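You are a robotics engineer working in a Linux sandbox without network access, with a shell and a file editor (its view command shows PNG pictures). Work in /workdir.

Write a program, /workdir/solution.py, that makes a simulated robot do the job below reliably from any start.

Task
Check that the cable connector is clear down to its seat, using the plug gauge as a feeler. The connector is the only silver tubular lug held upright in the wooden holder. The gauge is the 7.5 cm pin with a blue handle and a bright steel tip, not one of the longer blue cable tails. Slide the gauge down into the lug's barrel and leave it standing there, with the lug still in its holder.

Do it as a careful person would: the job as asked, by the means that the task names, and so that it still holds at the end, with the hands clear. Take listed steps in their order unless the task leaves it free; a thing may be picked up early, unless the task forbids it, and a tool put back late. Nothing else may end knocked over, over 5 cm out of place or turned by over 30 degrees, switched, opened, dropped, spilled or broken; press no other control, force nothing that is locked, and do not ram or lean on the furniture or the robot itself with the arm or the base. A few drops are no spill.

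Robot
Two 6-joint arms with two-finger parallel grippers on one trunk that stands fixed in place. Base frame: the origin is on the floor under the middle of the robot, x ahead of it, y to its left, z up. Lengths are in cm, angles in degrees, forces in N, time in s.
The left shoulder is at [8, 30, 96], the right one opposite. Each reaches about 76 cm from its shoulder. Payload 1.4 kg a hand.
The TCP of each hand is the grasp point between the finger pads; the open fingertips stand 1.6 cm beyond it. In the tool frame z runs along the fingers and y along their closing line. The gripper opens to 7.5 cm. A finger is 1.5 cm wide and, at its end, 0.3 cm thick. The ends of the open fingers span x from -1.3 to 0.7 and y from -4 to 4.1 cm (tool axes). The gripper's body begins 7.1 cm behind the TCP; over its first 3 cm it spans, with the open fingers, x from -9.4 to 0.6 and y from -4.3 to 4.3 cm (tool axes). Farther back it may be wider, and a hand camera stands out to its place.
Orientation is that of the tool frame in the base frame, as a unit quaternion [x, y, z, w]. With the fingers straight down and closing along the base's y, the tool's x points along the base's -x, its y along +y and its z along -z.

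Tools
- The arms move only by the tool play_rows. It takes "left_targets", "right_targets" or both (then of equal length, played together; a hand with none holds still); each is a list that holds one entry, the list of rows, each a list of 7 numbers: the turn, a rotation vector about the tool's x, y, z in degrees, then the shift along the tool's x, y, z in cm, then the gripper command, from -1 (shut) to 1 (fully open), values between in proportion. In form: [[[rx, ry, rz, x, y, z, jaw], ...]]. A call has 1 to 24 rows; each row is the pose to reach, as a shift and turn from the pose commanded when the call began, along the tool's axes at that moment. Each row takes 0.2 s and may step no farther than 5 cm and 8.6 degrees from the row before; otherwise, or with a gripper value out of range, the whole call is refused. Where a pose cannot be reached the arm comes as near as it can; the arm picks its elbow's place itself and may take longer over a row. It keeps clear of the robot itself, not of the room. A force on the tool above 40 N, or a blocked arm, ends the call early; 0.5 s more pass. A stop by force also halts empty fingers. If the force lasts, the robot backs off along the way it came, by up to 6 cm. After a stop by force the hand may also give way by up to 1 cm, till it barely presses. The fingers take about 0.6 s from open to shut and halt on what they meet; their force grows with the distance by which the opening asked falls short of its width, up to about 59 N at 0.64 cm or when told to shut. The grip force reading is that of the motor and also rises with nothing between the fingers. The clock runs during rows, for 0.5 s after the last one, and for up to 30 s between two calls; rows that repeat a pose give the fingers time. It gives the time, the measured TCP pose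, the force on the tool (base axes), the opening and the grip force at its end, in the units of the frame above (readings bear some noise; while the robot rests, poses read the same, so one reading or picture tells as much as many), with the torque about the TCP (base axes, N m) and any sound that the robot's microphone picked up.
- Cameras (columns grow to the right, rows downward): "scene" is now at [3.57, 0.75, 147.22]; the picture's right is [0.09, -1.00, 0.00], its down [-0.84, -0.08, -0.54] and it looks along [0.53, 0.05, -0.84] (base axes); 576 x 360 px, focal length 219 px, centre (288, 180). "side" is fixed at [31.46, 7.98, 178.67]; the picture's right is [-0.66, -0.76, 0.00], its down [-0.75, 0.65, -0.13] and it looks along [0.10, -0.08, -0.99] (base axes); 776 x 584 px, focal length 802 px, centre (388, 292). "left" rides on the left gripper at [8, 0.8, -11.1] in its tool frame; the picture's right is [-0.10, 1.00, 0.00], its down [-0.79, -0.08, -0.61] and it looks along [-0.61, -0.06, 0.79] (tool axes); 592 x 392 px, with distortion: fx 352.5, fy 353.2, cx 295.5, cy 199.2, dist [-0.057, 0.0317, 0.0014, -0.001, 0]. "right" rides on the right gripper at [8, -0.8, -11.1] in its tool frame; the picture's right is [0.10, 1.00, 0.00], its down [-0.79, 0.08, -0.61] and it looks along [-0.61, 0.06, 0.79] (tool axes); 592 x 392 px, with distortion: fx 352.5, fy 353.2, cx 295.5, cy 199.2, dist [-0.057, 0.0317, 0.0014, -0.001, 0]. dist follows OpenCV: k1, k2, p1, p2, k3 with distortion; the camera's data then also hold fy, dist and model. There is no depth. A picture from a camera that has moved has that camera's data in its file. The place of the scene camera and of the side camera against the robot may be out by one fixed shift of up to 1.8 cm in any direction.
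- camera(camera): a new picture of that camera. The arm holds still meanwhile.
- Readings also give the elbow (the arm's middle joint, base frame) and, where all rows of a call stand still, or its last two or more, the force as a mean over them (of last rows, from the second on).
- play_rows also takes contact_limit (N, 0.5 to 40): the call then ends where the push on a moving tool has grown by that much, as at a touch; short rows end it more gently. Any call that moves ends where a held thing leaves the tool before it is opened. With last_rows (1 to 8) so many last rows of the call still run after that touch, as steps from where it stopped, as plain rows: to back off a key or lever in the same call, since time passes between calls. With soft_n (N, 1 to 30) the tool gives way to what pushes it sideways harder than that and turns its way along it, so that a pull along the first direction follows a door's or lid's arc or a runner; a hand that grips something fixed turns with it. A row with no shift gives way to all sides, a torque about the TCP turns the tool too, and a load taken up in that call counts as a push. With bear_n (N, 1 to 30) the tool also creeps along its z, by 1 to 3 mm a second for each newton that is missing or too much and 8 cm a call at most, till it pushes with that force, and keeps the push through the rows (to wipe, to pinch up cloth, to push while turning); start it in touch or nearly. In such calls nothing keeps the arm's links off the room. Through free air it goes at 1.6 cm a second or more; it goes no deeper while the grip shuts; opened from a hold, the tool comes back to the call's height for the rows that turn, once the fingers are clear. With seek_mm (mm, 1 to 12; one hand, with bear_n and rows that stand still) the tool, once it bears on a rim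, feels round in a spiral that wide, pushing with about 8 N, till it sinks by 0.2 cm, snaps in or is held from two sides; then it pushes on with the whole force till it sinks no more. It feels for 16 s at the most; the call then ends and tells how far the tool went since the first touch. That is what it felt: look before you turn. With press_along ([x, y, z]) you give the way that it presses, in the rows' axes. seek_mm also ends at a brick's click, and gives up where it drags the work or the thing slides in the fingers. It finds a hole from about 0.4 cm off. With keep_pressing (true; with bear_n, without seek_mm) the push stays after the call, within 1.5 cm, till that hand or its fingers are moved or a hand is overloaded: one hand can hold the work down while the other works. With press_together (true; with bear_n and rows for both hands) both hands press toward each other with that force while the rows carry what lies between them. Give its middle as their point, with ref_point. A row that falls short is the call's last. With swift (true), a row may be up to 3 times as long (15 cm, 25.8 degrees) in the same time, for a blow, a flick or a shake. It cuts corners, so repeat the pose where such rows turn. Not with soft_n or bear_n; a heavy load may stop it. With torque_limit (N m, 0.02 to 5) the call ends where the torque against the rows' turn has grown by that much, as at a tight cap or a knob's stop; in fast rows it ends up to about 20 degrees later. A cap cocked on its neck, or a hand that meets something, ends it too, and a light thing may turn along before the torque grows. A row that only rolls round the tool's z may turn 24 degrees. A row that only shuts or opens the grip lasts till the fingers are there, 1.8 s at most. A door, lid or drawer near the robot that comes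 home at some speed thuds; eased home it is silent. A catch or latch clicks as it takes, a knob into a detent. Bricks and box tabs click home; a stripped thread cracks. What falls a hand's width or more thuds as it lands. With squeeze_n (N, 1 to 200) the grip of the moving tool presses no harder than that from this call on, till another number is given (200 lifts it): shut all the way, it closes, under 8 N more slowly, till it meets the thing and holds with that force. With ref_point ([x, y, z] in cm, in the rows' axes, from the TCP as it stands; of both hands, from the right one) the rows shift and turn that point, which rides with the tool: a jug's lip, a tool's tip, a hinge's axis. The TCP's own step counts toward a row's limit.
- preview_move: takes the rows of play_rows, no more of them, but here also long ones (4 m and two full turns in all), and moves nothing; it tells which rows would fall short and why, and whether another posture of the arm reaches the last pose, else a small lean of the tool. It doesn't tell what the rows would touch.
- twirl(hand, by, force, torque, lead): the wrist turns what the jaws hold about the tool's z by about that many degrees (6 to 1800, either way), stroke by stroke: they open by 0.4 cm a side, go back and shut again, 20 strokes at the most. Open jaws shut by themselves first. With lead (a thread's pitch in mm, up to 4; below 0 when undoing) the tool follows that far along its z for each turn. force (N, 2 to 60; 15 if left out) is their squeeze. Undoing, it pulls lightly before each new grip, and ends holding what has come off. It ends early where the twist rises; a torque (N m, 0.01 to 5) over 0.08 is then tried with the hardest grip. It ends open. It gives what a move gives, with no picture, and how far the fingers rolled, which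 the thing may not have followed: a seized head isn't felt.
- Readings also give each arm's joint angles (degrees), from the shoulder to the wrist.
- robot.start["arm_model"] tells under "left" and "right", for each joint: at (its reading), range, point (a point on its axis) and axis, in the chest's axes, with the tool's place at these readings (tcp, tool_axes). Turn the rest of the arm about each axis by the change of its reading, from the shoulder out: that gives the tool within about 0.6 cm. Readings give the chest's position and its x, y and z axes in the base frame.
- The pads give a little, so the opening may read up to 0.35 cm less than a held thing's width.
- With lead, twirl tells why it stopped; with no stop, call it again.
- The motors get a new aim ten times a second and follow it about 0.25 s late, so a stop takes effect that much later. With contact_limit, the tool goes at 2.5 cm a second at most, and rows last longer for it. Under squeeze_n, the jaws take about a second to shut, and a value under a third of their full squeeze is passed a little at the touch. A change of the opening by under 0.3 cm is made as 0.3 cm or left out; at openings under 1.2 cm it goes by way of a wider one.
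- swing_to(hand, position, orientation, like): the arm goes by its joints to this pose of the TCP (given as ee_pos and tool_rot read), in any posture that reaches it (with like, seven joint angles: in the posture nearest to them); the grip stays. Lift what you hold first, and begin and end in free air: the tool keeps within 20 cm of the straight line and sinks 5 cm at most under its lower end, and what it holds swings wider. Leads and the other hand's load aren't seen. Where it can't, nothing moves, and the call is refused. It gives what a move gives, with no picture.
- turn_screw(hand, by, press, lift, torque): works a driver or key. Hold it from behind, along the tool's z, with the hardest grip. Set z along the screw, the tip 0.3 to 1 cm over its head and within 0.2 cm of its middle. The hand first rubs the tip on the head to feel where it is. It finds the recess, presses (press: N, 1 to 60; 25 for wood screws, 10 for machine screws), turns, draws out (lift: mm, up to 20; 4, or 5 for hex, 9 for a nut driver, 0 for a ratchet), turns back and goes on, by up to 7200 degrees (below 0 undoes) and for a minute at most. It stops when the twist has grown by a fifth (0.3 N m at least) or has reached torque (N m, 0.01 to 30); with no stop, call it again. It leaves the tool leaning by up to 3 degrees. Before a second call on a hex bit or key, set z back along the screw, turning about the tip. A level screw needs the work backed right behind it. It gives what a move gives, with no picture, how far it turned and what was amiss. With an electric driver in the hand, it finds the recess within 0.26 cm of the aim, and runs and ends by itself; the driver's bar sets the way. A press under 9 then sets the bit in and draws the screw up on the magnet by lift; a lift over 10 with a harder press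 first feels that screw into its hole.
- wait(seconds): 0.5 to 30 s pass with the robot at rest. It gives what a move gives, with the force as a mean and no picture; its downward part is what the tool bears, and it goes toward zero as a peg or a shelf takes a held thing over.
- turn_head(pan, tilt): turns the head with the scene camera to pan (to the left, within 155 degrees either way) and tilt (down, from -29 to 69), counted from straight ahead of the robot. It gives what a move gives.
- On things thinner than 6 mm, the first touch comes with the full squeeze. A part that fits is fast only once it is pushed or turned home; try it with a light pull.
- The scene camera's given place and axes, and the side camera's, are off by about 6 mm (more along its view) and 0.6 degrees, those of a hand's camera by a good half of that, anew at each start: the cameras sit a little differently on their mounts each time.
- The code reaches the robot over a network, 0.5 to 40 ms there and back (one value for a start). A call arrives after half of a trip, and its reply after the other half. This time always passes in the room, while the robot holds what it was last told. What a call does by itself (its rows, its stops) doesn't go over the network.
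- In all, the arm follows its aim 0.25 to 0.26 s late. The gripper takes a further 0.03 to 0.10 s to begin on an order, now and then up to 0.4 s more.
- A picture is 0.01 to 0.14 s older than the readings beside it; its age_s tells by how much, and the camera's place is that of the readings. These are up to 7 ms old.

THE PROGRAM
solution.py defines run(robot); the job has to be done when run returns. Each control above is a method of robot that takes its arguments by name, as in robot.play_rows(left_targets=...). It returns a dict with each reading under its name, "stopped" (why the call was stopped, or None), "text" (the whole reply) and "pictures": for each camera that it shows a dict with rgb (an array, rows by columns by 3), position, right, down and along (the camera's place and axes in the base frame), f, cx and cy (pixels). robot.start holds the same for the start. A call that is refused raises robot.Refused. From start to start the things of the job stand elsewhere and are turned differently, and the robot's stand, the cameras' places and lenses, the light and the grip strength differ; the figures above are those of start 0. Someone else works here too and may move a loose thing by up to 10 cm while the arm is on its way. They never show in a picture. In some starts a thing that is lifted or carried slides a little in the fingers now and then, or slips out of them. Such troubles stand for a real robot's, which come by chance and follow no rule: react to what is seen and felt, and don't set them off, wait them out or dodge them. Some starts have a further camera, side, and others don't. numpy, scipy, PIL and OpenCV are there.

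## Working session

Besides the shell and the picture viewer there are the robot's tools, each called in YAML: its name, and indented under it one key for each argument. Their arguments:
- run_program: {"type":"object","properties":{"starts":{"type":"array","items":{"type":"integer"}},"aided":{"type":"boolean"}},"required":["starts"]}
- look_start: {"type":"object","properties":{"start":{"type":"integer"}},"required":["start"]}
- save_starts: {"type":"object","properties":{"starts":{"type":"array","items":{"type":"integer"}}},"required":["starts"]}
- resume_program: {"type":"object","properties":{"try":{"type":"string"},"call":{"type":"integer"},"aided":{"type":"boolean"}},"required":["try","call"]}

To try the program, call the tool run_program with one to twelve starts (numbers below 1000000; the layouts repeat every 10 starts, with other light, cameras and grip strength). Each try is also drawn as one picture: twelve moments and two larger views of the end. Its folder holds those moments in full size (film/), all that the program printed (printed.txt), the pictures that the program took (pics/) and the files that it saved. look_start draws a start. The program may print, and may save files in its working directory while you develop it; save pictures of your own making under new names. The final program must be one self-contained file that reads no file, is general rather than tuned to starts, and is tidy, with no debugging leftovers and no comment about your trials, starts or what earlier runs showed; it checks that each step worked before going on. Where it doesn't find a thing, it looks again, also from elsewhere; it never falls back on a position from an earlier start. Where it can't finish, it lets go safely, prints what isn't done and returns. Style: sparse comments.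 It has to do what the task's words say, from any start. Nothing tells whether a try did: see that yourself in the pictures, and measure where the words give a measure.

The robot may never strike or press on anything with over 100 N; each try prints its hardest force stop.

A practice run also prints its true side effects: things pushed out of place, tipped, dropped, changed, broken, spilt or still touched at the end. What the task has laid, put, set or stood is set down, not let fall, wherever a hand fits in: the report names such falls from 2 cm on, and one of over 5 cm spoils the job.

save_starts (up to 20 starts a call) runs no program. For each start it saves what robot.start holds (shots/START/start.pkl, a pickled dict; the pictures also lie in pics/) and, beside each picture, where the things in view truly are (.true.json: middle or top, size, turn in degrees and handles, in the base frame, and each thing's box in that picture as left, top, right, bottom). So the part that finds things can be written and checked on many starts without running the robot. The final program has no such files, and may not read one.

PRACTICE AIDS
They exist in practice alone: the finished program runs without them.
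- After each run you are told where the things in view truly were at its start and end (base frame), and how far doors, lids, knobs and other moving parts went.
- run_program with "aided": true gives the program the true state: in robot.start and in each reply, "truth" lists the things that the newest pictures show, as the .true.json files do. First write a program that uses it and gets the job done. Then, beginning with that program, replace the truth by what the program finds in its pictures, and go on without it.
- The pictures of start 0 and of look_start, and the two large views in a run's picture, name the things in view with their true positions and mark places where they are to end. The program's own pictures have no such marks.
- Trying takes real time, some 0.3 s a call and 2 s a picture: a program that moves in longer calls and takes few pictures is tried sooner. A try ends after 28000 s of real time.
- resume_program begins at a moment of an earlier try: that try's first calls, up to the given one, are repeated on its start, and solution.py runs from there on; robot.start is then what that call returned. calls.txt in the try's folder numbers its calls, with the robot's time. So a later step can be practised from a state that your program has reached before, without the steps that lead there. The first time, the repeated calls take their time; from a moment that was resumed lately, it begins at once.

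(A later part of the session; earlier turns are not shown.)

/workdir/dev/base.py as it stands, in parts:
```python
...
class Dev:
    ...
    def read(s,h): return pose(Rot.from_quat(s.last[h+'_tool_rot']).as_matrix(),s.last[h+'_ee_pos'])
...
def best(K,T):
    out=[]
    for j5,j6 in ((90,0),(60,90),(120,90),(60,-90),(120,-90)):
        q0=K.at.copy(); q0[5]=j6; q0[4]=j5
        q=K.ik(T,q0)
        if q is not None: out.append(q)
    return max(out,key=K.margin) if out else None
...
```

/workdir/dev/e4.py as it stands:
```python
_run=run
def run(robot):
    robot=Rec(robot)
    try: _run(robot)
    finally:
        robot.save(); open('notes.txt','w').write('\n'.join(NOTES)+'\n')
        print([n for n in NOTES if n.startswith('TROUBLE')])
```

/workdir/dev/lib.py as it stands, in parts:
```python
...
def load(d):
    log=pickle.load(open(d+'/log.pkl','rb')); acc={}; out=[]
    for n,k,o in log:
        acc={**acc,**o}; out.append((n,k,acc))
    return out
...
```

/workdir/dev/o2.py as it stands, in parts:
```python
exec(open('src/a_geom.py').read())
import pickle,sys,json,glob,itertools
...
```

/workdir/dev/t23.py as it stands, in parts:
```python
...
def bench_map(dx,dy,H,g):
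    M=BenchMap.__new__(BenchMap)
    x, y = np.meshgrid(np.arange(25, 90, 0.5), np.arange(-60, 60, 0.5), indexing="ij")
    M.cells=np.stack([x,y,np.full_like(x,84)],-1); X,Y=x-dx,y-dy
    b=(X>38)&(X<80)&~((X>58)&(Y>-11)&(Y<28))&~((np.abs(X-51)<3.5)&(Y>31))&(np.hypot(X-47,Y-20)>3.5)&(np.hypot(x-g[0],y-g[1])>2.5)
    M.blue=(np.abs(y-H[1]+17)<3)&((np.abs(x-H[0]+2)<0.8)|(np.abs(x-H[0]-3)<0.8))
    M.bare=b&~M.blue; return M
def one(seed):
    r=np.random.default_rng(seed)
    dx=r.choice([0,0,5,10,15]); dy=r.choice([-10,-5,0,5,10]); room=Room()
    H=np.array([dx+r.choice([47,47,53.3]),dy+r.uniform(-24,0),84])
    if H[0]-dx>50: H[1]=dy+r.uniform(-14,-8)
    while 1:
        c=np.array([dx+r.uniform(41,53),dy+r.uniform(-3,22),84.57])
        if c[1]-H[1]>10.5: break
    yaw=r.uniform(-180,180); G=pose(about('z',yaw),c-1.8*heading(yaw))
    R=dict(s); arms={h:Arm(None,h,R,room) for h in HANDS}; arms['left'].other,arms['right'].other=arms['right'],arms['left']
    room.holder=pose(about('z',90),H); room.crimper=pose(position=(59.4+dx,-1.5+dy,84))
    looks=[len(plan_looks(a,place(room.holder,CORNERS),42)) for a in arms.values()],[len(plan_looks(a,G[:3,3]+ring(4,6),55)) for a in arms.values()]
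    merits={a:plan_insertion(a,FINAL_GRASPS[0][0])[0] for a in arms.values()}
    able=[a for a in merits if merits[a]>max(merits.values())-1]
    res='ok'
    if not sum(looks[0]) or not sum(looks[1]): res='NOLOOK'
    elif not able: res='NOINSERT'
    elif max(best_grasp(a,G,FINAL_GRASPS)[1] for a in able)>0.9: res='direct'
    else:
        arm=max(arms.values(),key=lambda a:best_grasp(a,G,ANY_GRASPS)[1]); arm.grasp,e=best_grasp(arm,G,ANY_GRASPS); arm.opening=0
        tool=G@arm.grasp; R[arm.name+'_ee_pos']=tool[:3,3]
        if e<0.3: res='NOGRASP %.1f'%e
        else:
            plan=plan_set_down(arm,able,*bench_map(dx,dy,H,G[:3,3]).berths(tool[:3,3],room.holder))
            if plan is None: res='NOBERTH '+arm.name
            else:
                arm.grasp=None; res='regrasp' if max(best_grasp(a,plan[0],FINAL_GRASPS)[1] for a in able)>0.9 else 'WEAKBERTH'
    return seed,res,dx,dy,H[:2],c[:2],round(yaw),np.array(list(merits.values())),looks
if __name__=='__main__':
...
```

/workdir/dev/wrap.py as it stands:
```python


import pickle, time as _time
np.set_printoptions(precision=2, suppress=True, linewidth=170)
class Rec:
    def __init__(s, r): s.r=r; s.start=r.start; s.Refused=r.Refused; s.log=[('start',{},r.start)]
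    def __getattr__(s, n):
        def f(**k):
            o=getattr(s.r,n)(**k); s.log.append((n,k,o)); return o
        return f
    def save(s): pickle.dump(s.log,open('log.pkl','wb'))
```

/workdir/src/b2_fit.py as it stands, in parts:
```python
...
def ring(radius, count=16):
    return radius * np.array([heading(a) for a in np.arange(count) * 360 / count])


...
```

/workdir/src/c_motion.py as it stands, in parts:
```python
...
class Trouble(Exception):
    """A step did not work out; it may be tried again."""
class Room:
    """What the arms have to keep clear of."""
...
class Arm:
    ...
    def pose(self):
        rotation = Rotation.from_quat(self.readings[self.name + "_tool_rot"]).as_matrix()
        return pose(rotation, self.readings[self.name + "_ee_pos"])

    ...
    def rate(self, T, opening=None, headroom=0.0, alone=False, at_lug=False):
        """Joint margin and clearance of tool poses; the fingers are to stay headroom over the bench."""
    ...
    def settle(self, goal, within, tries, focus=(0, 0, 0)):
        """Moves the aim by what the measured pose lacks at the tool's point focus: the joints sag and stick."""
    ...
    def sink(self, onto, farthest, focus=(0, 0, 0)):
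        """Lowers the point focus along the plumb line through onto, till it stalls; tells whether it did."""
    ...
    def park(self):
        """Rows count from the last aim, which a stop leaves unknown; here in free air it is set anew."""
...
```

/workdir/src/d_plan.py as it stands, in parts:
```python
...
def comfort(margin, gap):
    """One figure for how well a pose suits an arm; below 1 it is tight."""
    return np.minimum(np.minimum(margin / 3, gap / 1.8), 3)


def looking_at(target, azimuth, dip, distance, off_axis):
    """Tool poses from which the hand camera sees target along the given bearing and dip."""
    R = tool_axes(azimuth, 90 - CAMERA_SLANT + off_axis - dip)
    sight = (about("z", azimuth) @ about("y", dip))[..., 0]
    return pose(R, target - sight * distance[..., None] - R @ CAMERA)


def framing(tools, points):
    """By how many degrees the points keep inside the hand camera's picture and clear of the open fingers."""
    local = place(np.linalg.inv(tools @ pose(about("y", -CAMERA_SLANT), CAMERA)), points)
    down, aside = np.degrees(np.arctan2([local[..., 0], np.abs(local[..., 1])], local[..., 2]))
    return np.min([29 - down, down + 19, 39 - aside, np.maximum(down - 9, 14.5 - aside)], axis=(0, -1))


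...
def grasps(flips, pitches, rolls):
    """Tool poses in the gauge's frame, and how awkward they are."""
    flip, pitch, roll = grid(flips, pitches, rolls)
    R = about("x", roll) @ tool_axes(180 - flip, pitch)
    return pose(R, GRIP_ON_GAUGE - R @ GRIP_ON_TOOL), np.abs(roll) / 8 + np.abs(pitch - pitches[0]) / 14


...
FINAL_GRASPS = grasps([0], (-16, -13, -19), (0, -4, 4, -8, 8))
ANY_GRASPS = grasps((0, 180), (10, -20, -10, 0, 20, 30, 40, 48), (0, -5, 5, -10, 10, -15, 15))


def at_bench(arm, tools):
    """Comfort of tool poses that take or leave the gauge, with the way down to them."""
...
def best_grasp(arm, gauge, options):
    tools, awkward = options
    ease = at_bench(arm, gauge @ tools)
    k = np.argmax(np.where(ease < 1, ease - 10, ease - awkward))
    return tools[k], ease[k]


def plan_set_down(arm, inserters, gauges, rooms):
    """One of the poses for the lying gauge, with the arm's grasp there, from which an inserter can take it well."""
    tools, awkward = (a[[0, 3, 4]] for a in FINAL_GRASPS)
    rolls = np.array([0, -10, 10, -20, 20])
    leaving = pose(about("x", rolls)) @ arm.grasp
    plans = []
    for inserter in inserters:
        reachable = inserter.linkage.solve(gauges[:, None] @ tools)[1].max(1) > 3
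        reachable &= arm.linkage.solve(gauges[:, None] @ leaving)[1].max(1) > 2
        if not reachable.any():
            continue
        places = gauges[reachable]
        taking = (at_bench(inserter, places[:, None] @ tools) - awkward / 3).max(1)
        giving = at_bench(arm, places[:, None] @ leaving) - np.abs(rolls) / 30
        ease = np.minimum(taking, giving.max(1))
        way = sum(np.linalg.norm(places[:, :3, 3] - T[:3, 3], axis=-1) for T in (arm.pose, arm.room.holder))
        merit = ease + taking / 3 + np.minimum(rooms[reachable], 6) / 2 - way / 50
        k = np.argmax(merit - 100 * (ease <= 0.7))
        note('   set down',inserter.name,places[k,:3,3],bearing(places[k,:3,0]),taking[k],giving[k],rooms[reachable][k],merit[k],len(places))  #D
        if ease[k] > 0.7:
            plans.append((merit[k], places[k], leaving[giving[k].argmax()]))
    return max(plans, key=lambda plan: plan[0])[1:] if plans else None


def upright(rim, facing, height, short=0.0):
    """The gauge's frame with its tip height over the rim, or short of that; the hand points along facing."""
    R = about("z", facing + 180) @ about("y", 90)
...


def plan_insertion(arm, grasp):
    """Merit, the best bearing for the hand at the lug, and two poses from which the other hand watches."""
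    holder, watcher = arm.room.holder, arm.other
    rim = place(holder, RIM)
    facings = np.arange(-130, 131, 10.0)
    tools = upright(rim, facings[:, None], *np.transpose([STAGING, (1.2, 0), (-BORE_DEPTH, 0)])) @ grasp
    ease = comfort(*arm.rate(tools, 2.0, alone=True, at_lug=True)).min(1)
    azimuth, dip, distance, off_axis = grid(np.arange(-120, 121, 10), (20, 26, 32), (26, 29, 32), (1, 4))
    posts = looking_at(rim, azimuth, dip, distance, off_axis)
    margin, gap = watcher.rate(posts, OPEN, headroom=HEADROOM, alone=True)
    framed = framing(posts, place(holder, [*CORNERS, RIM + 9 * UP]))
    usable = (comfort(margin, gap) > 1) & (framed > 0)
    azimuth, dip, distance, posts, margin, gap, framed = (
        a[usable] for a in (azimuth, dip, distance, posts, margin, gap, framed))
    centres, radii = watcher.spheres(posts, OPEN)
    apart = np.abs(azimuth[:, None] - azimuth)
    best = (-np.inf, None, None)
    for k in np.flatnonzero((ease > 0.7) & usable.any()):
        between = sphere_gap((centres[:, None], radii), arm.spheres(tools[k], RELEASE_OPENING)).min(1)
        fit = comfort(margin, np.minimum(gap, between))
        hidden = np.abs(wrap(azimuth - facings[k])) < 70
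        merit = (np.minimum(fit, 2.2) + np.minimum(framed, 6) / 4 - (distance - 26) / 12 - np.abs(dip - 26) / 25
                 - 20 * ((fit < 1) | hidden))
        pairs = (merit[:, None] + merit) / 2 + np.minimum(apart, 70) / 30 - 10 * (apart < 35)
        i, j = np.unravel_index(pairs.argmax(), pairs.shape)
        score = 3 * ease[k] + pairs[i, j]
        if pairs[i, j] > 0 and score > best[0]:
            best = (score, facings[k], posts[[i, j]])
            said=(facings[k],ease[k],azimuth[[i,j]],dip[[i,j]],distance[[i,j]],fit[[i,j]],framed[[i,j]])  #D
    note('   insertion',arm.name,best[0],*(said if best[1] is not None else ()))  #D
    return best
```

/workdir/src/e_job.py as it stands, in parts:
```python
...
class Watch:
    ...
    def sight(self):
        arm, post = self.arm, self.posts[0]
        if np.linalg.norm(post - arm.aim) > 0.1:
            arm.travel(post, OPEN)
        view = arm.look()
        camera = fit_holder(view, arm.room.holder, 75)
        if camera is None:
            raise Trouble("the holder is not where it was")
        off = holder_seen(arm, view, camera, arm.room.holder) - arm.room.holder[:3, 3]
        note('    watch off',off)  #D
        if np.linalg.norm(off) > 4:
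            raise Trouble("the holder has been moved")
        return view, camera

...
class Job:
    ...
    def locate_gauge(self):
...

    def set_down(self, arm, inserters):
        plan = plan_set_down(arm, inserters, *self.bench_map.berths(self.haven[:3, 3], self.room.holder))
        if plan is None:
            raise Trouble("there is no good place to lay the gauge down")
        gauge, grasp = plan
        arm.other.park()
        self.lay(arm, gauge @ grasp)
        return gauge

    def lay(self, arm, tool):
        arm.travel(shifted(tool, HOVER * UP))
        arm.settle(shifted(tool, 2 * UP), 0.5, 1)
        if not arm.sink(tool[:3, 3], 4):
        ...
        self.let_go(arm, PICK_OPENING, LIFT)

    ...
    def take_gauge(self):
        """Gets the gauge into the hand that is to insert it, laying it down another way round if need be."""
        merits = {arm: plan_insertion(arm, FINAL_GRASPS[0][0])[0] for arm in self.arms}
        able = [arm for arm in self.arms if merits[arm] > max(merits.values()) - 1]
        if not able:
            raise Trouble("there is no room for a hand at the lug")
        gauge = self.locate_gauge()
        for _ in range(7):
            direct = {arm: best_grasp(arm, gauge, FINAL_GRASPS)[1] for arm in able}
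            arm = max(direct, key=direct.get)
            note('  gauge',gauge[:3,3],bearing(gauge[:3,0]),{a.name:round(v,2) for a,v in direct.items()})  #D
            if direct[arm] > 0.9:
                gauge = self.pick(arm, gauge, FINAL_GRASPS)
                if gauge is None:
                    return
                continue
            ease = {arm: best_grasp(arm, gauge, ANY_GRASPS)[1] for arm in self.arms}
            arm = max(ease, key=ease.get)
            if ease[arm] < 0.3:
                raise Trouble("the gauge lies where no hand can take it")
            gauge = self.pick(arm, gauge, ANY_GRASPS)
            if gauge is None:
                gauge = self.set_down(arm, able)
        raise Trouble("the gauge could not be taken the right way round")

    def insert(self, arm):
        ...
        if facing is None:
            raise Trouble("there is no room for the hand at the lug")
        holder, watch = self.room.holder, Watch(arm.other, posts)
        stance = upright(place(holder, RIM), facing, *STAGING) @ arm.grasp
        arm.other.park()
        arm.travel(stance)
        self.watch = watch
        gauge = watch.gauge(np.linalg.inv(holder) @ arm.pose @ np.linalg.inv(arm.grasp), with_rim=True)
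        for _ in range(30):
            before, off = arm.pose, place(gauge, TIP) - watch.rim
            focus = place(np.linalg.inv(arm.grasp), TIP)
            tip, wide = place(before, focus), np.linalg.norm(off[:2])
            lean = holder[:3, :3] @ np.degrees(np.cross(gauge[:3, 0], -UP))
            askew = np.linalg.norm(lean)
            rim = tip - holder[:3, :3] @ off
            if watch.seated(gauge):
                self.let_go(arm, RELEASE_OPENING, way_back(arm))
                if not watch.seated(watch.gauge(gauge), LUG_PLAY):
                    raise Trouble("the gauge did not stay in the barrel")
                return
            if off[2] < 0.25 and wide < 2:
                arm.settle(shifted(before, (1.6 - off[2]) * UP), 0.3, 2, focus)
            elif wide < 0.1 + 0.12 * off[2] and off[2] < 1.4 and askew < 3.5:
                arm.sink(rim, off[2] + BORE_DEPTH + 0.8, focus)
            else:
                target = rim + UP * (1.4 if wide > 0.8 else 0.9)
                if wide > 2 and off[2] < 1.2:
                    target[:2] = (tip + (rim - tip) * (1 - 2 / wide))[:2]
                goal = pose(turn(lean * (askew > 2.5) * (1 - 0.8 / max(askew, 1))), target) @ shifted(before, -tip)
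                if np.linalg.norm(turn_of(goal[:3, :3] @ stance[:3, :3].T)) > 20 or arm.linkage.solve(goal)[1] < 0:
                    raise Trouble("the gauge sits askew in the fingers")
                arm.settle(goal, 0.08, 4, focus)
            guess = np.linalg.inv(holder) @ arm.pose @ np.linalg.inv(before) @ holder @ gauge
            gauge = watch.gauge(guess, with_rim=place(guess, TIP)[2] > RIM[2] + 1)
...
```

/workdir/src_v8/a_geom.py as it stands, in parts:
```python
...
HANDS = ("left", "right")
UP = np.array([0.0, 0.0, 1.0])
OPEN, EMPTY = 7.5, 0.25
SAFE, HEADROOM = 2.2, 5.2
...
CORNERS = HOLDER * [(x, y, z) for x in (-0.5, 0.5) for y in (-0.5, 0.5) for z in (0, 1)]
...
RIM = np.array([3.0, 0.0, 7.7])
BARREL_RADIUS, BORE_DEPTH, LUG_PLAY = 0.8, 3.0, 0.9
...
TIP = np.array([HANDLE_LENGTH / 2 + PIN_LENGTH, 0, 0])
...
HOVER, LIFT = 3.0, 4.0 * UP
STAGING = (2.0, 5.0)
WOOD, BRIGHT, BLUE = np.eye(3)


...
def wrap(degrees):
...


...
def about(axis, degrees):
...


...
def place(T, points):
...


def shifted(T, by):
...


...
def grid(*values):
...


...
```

```bash
cd /workdir; cat > dev/t24.py <<'E'
exec(open('/workdir/dev/lib.py').read())
note=lambda *a:None
s=pickle.load(open(f'/workdir/shots/0/start.pkl','rb'))
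for dx,dy,H in [(5,-10,(52,-31.6)),(10,-5,(57,-27.8)),(15,-5,(62,-22.3)),(15,-5,(62,-29)),(10,-5,(63.3,-18)),(15,0,(68.3,-9))]:
    room=Room(); R=dict(s); arms={h:Arm(None,h,R,room) for h in HANDS}; arms['left'].other,arms['right'].other=arms['right'],arms['left']
    room.holder=holder=pose(about('z',90),(*H,84)); room.crimper=pose(position=(59.4+dx,-1.5+dy,84))
    print('==',dx,dy,H)
    for arm in arms.values():
        rim = place(holder, RIM); grasp=FINAL_GRASPS[0][0]; watcher=arm.other
        facings = np.arange(-130, 131, 10.0)
        tools = upright(rim, facings[:, None], *np.transpose([STAGING, (1.2, 0), (-BORE_DEPTH, 0)])) @ grasp
        ease = comfort(*arm.rate(tools, 2.0, alone=True, at_lug=True)).min(1)
        print(arm.name,'facings',{int(f):round(float(e),1) for f,e in zip(facings,ease) if e>0.5})
        if ease.max()<0.5: continue
        azimuth, dip, distance, off_axis = grid(np.arange(-120, 121, 10), (20, 26, 32, 38), (26, 29, 32, 36, 41, 46), (-3,1, 4,8))
        posts = looking_at(rim, azimuth, dip, distance, off_axis)
        margin, gap = watcher.rate(posts, OPEN, headroom=HEADROOM, alone=True)
        framed = framing(posts, place(holder, [*CORNERS, RIM + 9 * UP]))
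        ok=(comfort(margin,gap)>1)&(framed>0)
        for d in (26,29,32,36,41,46):
            print('    d',d,{int(a):int(dip[ok&(distance==d)&(azimuth==a)].min()) for a in np.unique(azimuth[ok&(distance==d)])})
E
python dev/t24.py
```

```text
== 5 -10 (52, -31.6)
left facings {}
right facings {-60: 1.3, -50: 1.8, -40: 1.8, -30: 1.8, -20: 1.8, -10: 1.8, 0: 1.8, 10: 1.8, 20: 1.8, 30: 1.8, 40: 1.8, 50: 1.8, 60: 1.8}
    d 26 {}
    d 29 {}
    d 32 {-60: 20, -50: 20, -40: 20}
    d 36 {-70: 20, -60: 20, -50: 20, -40: 20, -30: 20}
    d 41 {-70: 20, -60: 20, -50: 20, -40: 20, -30: 20}
    d 46 {-80: 20, -70: 20, -60: 20, -50: 20, -40: 20, -30: 20}
== 10 -5 (57, -27.8)
left facings {}
right facings {-60: 0.9, -50: 1.8, -40: 1.8, -30: 1.8, -20: 1.8, -10: 1.8, 0: 1.8, 10: 1.8, 20: 1.8, 30: 1.8, 40: 1.8, 50: 1.8, 60: 1.8, 70: 1.8}
    d 26 {}
    d 29 {}
    d 32 {-50: 20, -40: 20}
    d 36 {-60: 20, -50: 20, -40: 20, -30: 20}
    d 41 {-70: 20, -60: 20, -50: 20, -40: 20, -30: 20, -20: 20}
    d 46 {-70: 20, -60: 20, -50: 20, -40: 20, -30: 20, -20: 20}
== 15 -5 (62, -22.3)
left facings {}
right facings {-50: 1.8, -40: 1.8, -30: 1.8, -20: 1.8, -10: 1.8, 0: 1.8, 10: 1.8, 20: 1.8, 30: 1.8, 40: 1.8, 50: 1.8, 60: 1.8, 70: 1.8}
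    d 26 {}
    d 29 {}
    d 32 {-50: 20, -40: 20, -30: 20}
    d 36 {-60: 20, -50: 20, -40: 20, -30: 20, -20: 20}
    d 41 {-60: 20, -50: 20, -40: 20, -30: 20, -20: 20}
    d 46 {-70: 20, -60: 20, -50: 20, -40: 20, -30: 20, -20: 20}
== 15 -5 (62, -29)
left facings {}
right facings {-50: 1.8, -40: 1.8, -30: 1.8, -20: 1.8, -10: 1.8, 0: 1.8, 10: 1.8, 20: 1.8, 30: 1.8, 40: 1.8, 50: 1.8, 60: 1.8}
    d 26 {}
    d 29 {}
    d 32 {}
    d 36 {}
    d 41 {-60: 20, -50: 20, -40: 20, -30: 20}
    d 46 {-60: 20, -50: 20, -40: 20, -30: 20}
== 10 -5 (63.3, -18)
left facings {-50: 0.5, -40: 0.6, -30: 0.6, -20: 0.5}
    d 26 {-30: 20, -20: 20, -10: 20, 0: 20, 10: 20, 20: 20, 30: 20, 40: 20}
    d 29 {-30: 20, -20: 20, -10: 20, 0: 20, 10: 20, 20: 20, 30: 20, 40: 20, 50: 20, 60: 20}
    d 32 {-30: 20, -20: 20, -10: 20, 0: 20, 10: 20, 20: 20, 30: 20, 40: 20, 50: 20, 60: 20}
    d 36 {-30: 20, -20: 20, -10: 20, 0: 20, 10: 20, 20: 20, 30: 20, 40: 20, 50: 20, 60: 20}
    d 41 {-30: 20, -20: 20, -10: 20, 0: 20, 10: 20, 20: 20, 30: 20, 40: 20, 50: 20, 60: 20}
    d 46 {-20: 20, -10: 20, 0: 20, 10: 20, 20: 20, 30: 20, 40: 20, 50: 20}
right facings {-40: 0.6, -30: 0.6, -20: 0.5, -10: 0.5, 0: 0.6, 10: 0.7, 20: 0.8, 30: 1.0, 40: 1.2, 50: 1.4, 60: 1.6, 70: 1.8}
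    d 26 {}
    d 29 {-40: 20, -30: 20}
    d 32 {-50: 20, -40: 20, -30: 20, -20: 20}
    d 36 {-60: 20, -50: 20, -40: 20, -30: 20, -20: 20}
    d 41 {-60: 20, -50: 20, -40: 20, -30: 20, -20: 20, -10: 20}
    d 46 {-70: 20, -60: 20, -50: 20, -40: 20, -30: 20, -20: 20, -10: 20}
== 15 0 (68.3, -9)
left facings {-50: 1.8, -40: 1.5, -30: 1.3, -20: 1.0, -10: 0.8}
    d 26 {0: 20, 10: 20, 20: 20, 30: 20, 40: 20}
    d 29 {-10: 20, 0: 20, 10: 20, 20: 20, 30: 20, 40: 20, 50: 20}
    d 32 {-10: 20, 0: 20, 10: 20, 20: 20, 30: 20, 40: 20, 50: 20}
    d 36 {-10: 20, 0: 20, 10: 20, 20: 20, 30: 20, 40: 20, 50: 20}
    d 41 {-10: 20, 0: 20, 10: 20, 20: 20, 30: 20, 40: 20, 50: 20, 60: 20}
    d 46 {-10: 20, 0: 20, 10: 20, 20: 20, 30: 20, 40: 20, 50: 20}
right facings {-20: 1.0, -10: 0.8, 0: 0.6}
    d 26 {}
    d 29 {-40: 20, -30: 20, -20: 20}
    d 32 {-50: 20, -40: 20, -30: 20, -20: 20, -10: 20}
    d 36 {-50: 20, -40: 20, -30: 20, -20: 20, -10: 20}
    d 41 {-60: 20, -50: 20, -40: 20, -30: 20, -20: 20, -10: 20, 0: 20}
    d 46 {-60: 20, -50: 20, -40: 20, -30: 20, -20: 20, -10: 20, 0: 20}
```

```bash
cd /workdir; python - <<'E'
def sub(f,a,b):
    s=open(f).read(); assert s.count(a)==1,(f,a,s.count(a)); open(f,'w').write(s.replace(a,b))
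sub('src/d_plan.py','(20, 26, 32), (26, 29, 32), (1, 4))','(20, 26, 32), WATCH_RANGES, (1, 4))')
sub('src/a_geom.py','STAGING = (2.0, 5.0)\n','STAGING = (2.0, 5.0)\nWATCH_RANGES = (26, 29, 32, 36, 41, 46)\n')
sub('src/d_plan.py','''        hidden = np.abs(wrap(azimuth - facings[k])) < 70
        merit = (np.minimum(fit, 2.2) + np.minimum(framed, 6) / 4 - (distance - 26) / 12 - np.abs(dip - 26) / 25
                 - 20 * ((fit < 1) | hidden))
        pairs = (merit[:, None] + merit) / 2 + np.minimum(apart, 70) / 30 - 10 * (apart < 35)
        i, j = np.unravel_index(pairs.argmax(), pairs.shape)
        score = 3 * ease[k] + pairs[i, j]
        if pairs[i, j] > 0 and score > best[0]:
''','''        hidden = np.abs(wrap(azimuth - facings[k])) < 70
        merit = np.where((fit < 1) | hidden, -np.inf, np.minimum(fit, 2.2) + quality)
        pairs = (merit[:, None] + merit) / 2 + spread
        i, j = np.unravel_index(pairs.argmax(), pairs.shape)
        score = 3 * ease[k] + pairs[i, j]
        if score > best[0]:
''')
sub('src/d_plan.py','''    apart = np.abs(azimuth[:, None] - azimuth)
''','''    quality = np.minimum(framed, 6) / 4 - np.interp(distance, (26, 32, 46), (0, 0.5, 5)) - np.abs(dip - 26) / 25
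    spread = np.interp(np.abs(azimuth[:, None] - azimuth), (25, 40, 70), (-1.5, 1.3, 2.3), left=-np.inf)
''')
sub('src/e_job.py','if np.linalg.norm(off) > 4:','if np.linalg.norm(off) > 0.14 * np.linalg.norm(camera[:3, 3] - RIM):')
# relay
sub('src/d_plan.py','''def plan_set_down(arm, inserters, gauges, rooms):
    """One of the poses for the lying gauge, with the arm's grasp there, from which an inserter can take it well."""
    tools, awkward = (a[[0, 3, 4]] for a in FINAL_GRASPS)
''','''def plan_set_down(arm, takers, options, gauges, rooms):
    """One of the poses for the lying gauge, with the arm's grasp there, from which a taker can take it well."""
    tools, awkward = options
''')
s=open('src/d_plan.py').read()
s=s.replace('for inserter in inserters:','for taker in takers:').replace('inserter.linkage','taker.linkage').replace('at_bench(inserter,','at_bench(taker,').replace("inserter.name","taker.name")
open('src/d_plan.py','w').write(s)
sub('src/d_plan.py','''ANY_GRASPS = grasps((0, 180), (10, -20, -10, 0, 20, 30, 40, 48), (0, -5, 5, -10, 10, -15, 15))
''','''ANY_GRASPS = grasps((0, 180), (10, -20, -10, 0, 20, 30, 40, 48), (0, -5, 5, -10, 10, -15, 15))
FEW_FINAL_GRASPS, FEW_GRASPS = grasps([0], [-16], (0, -8, 8)), grasps((0, 180), (10, 30), [0])
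''')
sub('src/e_job.py','''    def set_down(self, arm, inserters):
        plan = plan_set_down(arm, inserters, *self.bench_map.berths(self.haven[:3, 3], self.room.holder))
        if plan is None:
            raise Trouble("there is no good place to lay the gauge down")
        gauge, grasp = plan
        arm.other.park()
        self.lay(arm, gauge @ grasp)
        return gauge
''','''    def set_down(self, arm, inserters):
        """Lays the gauge ready for the insertion, or else for the other hand. Returns how it lies, and for whom."""
        berths = self.bench_map.berths(self.haven[:3, 3], self.room.holder)
        for takers, options in ((inserters, FEW_FINAL_GRASPS), ([arm.other], FEW_GRASPS)):
            plan = plan_set_down(arm, takers, options, *berths)
            if plan is not None:
                gauge, grasp = plan
                arm.other.park()
                self.lay(arm, gauge @ grasp)
                return gauge, takers
        raise Trouble("there is no good place to lay the gauge down")
''')
sub('src/e_job.py','''        gauge = self.locate_gauge()
''','''        gauge, takers = self.locate_gauge(), able
''')
sub('src/e_job.py','''            arm = max(ease, key=ease.get)
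''','''            arm = max(ease, key=lambda arm: min(ease[arm], 1.5) + 0.6 * (arm in takers))
''')
sub('src/e_job.py','gauge = self.set_down(arm, able)','gauge, takers = self.set_down(arm, able)')
# probing
sub('src/e_job.py','''        for _ in range(30):
            before, off = arm.pose, place(gauge, TIP) - watch.rim
''','''        probes = [np.zeros(3), np.zeros(3), *ring(0.25, 5)[[0, 2, 4, 1, 3]], *ring(0.45, 5)]
        for _ in range(60):
            before, off = arm.pose, place(gauge, TIP) - watch.rim - probes[0]
''')
sub('src/e_job.py','''                arm.settle(shifted(before, (1.6 - off[2]) * UP), 0.3, 2, focus)
            elif wide < 0.1 + 0.12 * off[2] and off[2] < 1.4 and askew < 3.5:
                arm.sink(rim, off[2] + BORE_DEPTH + 0.8, focus)
''','''                arm.settle(shifted(before, (1.6 - off[2]) * UP), 0.3, 2, focus)
            elif wide < 0.1 + 0.12 * off[2] and off[2] < 1.4 and askew < 3.5:
                arm.sink(rim, off[2] + BORE_DEPTH + 0.8, focus)
                probes.append(probes.pop(0))  # should the pin land on the rim, the next try aims a little aside
''')
s=open('dev/t23.py').read()
i=s.index("        arm=max(arms.values(),key"); j=s.index("    return seed")
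s=s[:i]+'''        takers=able; res='LOOP'
        for n in range(4):
            if max(best_grasp(a,G,FINAL_GRASPS)[1] for a in able)>0.9: res='regrasp%d'%n; break
            ease={a:best_grasp(a,G,ANY_GRASPS)[1] for a in arms.values()}
            arm=max(ease,key=lambda a:min(ease[a],1.5)+0.6*(a in takers))
            if ease[arm]<0.3: res='NOGRASP %.1f'%ease[arm]; break
            arm.grasp=best_grasp(arm,G,ANY_GRASPS)[0]; arm.opening=0
            tool=G@arm.grasp; R[arm.name+'_ee_pos']=tool[:3,3]
            B=bench_map(dx,dy,H,c).berths(tool[:3,3],room.holder)
            for takers,opt in ((able,FEW_FINAL_GRASPS),([arm.other],FEW_GRASPS)):
                plan=plan_set_down(arm,takers,opt,*B)
                if plan is not None: break
            arm.grasp=None
            if plan is None: res='NOBERTH '+arm.name; break
            G=plan[0]
'''+s[j:]
open('dev/t23.py','w').write(s)
E
python dev/t5.py | grep insertion | head -20; time python dev/t23.py 300
```

```text
   insertion left 10.342598307305973 -90.0 1.832151448077389 [10. 80.] [26. 26.] [29. 32.] [2.53 2.38] [1.85 3.92]
   insertion right 10.103674957623111 50.0 1.8321514480773813 [-80. -20.] [26. 26.] [29. 32.] [3.   2.26] [5.11 1.42]
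   insertion left 10.326488776890649 -80.0 1.832151448077397 [20. 90.] [26. 20.] [29. 32.] [2.53 2.05] [3.5 3.7]
   insertion right 10.437008290956495 50.0 1.832151448077397 [-90. -20.] [26. 26.] [29. 32.] [2.5  2.26] [5.11 1.42]
   insertion left 10.046051037627812 -80.0 1.832151448077389 [20. 90.] [26. 20.] [29. 36.] [2.53 2.24] [3.5  6.13]
   insertion right 10.474200406634157 60.0 1.8284604871963894 [-80. -10.] [26. 26.] [29. 32.] [3.   2.26] [5.11 1.8 ]
   insertion left 9.7100420145056 -60.0 1.832151448077389 [10. 70.] [26. 26.] [32. 29.] [2.26 2.48] [1.27 2.11]
   insertion right 8.781293147381376 50.0 1.832151448077397 [-70. -30.] [20. 20.] [32. 32.] [1.56 3.  ] [6.7  0.77]
   insertion left 9.66252379539411 -50.0 1.832151448077397 [20. 70.] [26. 26.] [32. 32.] [2.26 2.9 ] [2.75 3.92]
   insertion right 10.21834701302329 70.0 1.832151448077389 [-80. -10.] [20. 20.] [32. 32.] [2.6  2.46] [6.7 1.7]
   insertion left 8.635892838686814 -80.0 1.3069806254972607 [-10.  70.] [26. 26.] [32. 32.] [2.26 3.  ] [1.8  3.92]
   insertion right 7.450160308889513 80.0 0.9089949372405154 [-80. -10.] [20. 20.] [32. 29.] [3.   2.83] [6.7  0.71]
   insertion left 9.894725111577397 -50.0 1.832151448077397 [20. 80.] [26. 26.] [32. 29.] [2.26 3.  ] [2.75 2.11]
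   insertion right 10.50381355498606 80.0 1.832151448077389 [-90. -20.] [20. 26.] [32. 29.] [2.89 2.53] [6.7  2.02]
   insertion left 9.146651595852358 -80.0 1.4772335445524432 [-10.  60.] [26. 26.] [32. 32.] [2.26 3.  ] [1.8  3.92]
   insertion right 7.846170451985936 70.0 0.9969008932860907 [-80. -10.] [20. 26.] [32. 32.] [3.   2.97] [6.7 1.8]
   insertion left 10.061100439740247 -100.0 1.832151448077397 [20. 90.] [26. 20.] [26. 36.] [2.17 2.17] [2.86 6.13]
   insertion right 10.55294573950507 60.0 1.8284604871963805 [-90. -20.] [26. 20.] [29. 29.] [2.91 2.45] [5.11 2.39]
   insertion left 10.211405306427196 -80.0 1.832151448077389 [-10.  60.] [26. 26.] [32. 32.] [2.26 2.43] [1.8  3.92]
   insertion right 9.198140458567268 50.0 1.8321514480773733 [-60. -20.] [20. 26.] [29. 32.] [3.   2.26] [4.16 1.42]
Counter({(0, 'regrasp1'): 80, (10, 'regrasp1'): 53, (5, 'regrasp1'): 49, (15, 'regrasp1'): 42, (0, 'direct'): 26, (5, 'direct'): 20, (15, 'NOBERTH'): 9, (10, 'direct'): 7, (15, 'NOGRASP'): 5, (15, 'direct'): 5, (10, 'NOGRASP'): 2, (15, 'regrasp2'): 1, (10, 'regrasp2'): 1})
13 NOBERTH left 15 10 [68.3  -2.43] [56.93 30.66] 41 [-inf  7.4] ([2, 2], [2, 0])
18 NOBERTH left 15 -5 [ 62.   -22.26] [56.99 16.24] 23 [-inf 6.75] ([0, 2], [2, 2])
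20 NOBERTH right 15 -5 [ 62.   -26.08] [62.27  2.23] -154 [-inf 5.75] ([0, 2], [2, 2])
26 NOBERTH left 15 0 [ 62.   -22.38] [64.55 17.33] 17 [-inf  6.7] ([0, 2], [2, 1])
29 NOBERTH right 15 -10 [ 62.   -21.54] [59.18 -9.77] -173 [5.28 7.04] ([0, 2], [2, 2])
136 NOBERTH left 15 -10 [ 62.  -31.2] [60.46  7.9 ] 2 [-inf 3.16] ([0, 2], [2, 2])
244 NOBERTH right 15 -10 [ 62.   -25.86] [63.86 -6.82] -169 [-inf 5.75] ([0, 2], [2, 2])
263 NOBERTH right 15 -5 [ 62.   -27.18] [63.08  0.07] -124 [-inf 4.62] ([0, 2], [2, 2])
271 NOBERTH left 15 5 [68.3 -7.5] [58.31 14.76] -68 [-inf 7.27] ([1, 2], [2, 2])
85 NOGRASP -2.0 10 -10 [ 63.3  -21.13] [61.56  6.83] -97 [-inf 3.83] ([0, 2], [2, 2])
285 NOGRASP -0.2 10 -10 [ 57.   -10.92] [60.46  1.63] 83 [10.2   9.65] ([2, 2], [2, 2])
15 NOGRASP -0.5 15 5 [68.3  -8.73] [62.86  5.66] 79 [-inf 7.89] ([1, 2], [2, 2])
80 NOGRASP -2.0 15 5 [ 62.   -18.12] [63.14 16.64] -99 [9.33 8.24] ([1, 2], [2, 1])
132 NOGRASP -0.2 15 -10 [ 62.   -16.12] [66.59  7.9 ] 40 [9.41 9.02] ([2, 2], [2, 2])
169 NOGRASP -2.0 15 0 [ 62.   -12.95] [64.5  2. ] -106 [9.48 9.42] ([2, 2], [2, 2])
269 NOGRASP -2.0 15 -5 [ 62.   -23.21] [66.59 -4.98] 130 [-inf  6.4] ([0, 2], [1, 2])
real	3m1.859s
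user	5m8.584s
sys	0m33.227s
```

```bash
cd /workdir; ls; ls dev src; wc -l src/*.py; cat dev/build.sh
```

```text
data
dev
pics
runs
shots
solution.py
src
src_v7
src_v8
start0
dev:
base.py
build.sh
e1.py
e2.py
e3.py
e4.py
e5.py
e6.py
e7.py
fault.sh
harvest.py
k1.py
k2.py
k3.py
lib.py
m1.png
m2.png
mont.py
o1.py
o2.py
replay.py
sum.py
t1.py
t10.py
t11.py
t12.py
t13.py
t14.py
t15.py
t16.py
t17.py
t18.py
t19.py
t2.py
t20.py
t21.py
t22.py
t23.py
t24.py
t3.py
t4.py
t5.py
t6.py
t7.py
t8.py
t9.py
v1.py
wrap.py

src:
a_geom.py
b1_scene.py
b2_fit.py
c_motion.py
d_plan.py
e_job.py
  231 src/a_geom.py
   78 src/b1_scene.py
  238 src/b2_fit.py
  238 src/c_motion.py
  131 src/d_plan.py
  334 src/e_job.py
 1250 total
cd /workdir
if [ "$1" = final ]; then cat src/*.py | grep -v '  #D$' | cat -s | python -c "
import sys,re
s=sys.stdin.read()
s=re.sub(r'\n+(?=(def |class |# -----))',r'\n\n\n',s)
s=re.sub(r'(# -----[^\n]*)\n\n\n',r'\1\n\n',s)
open('solution.py','w').write(s)"
else cat src/*.py dev/wrap.py dev/e4.py > solution.py; fi
python -c "import ast;ast.parse(open('solution.py').read())"
```

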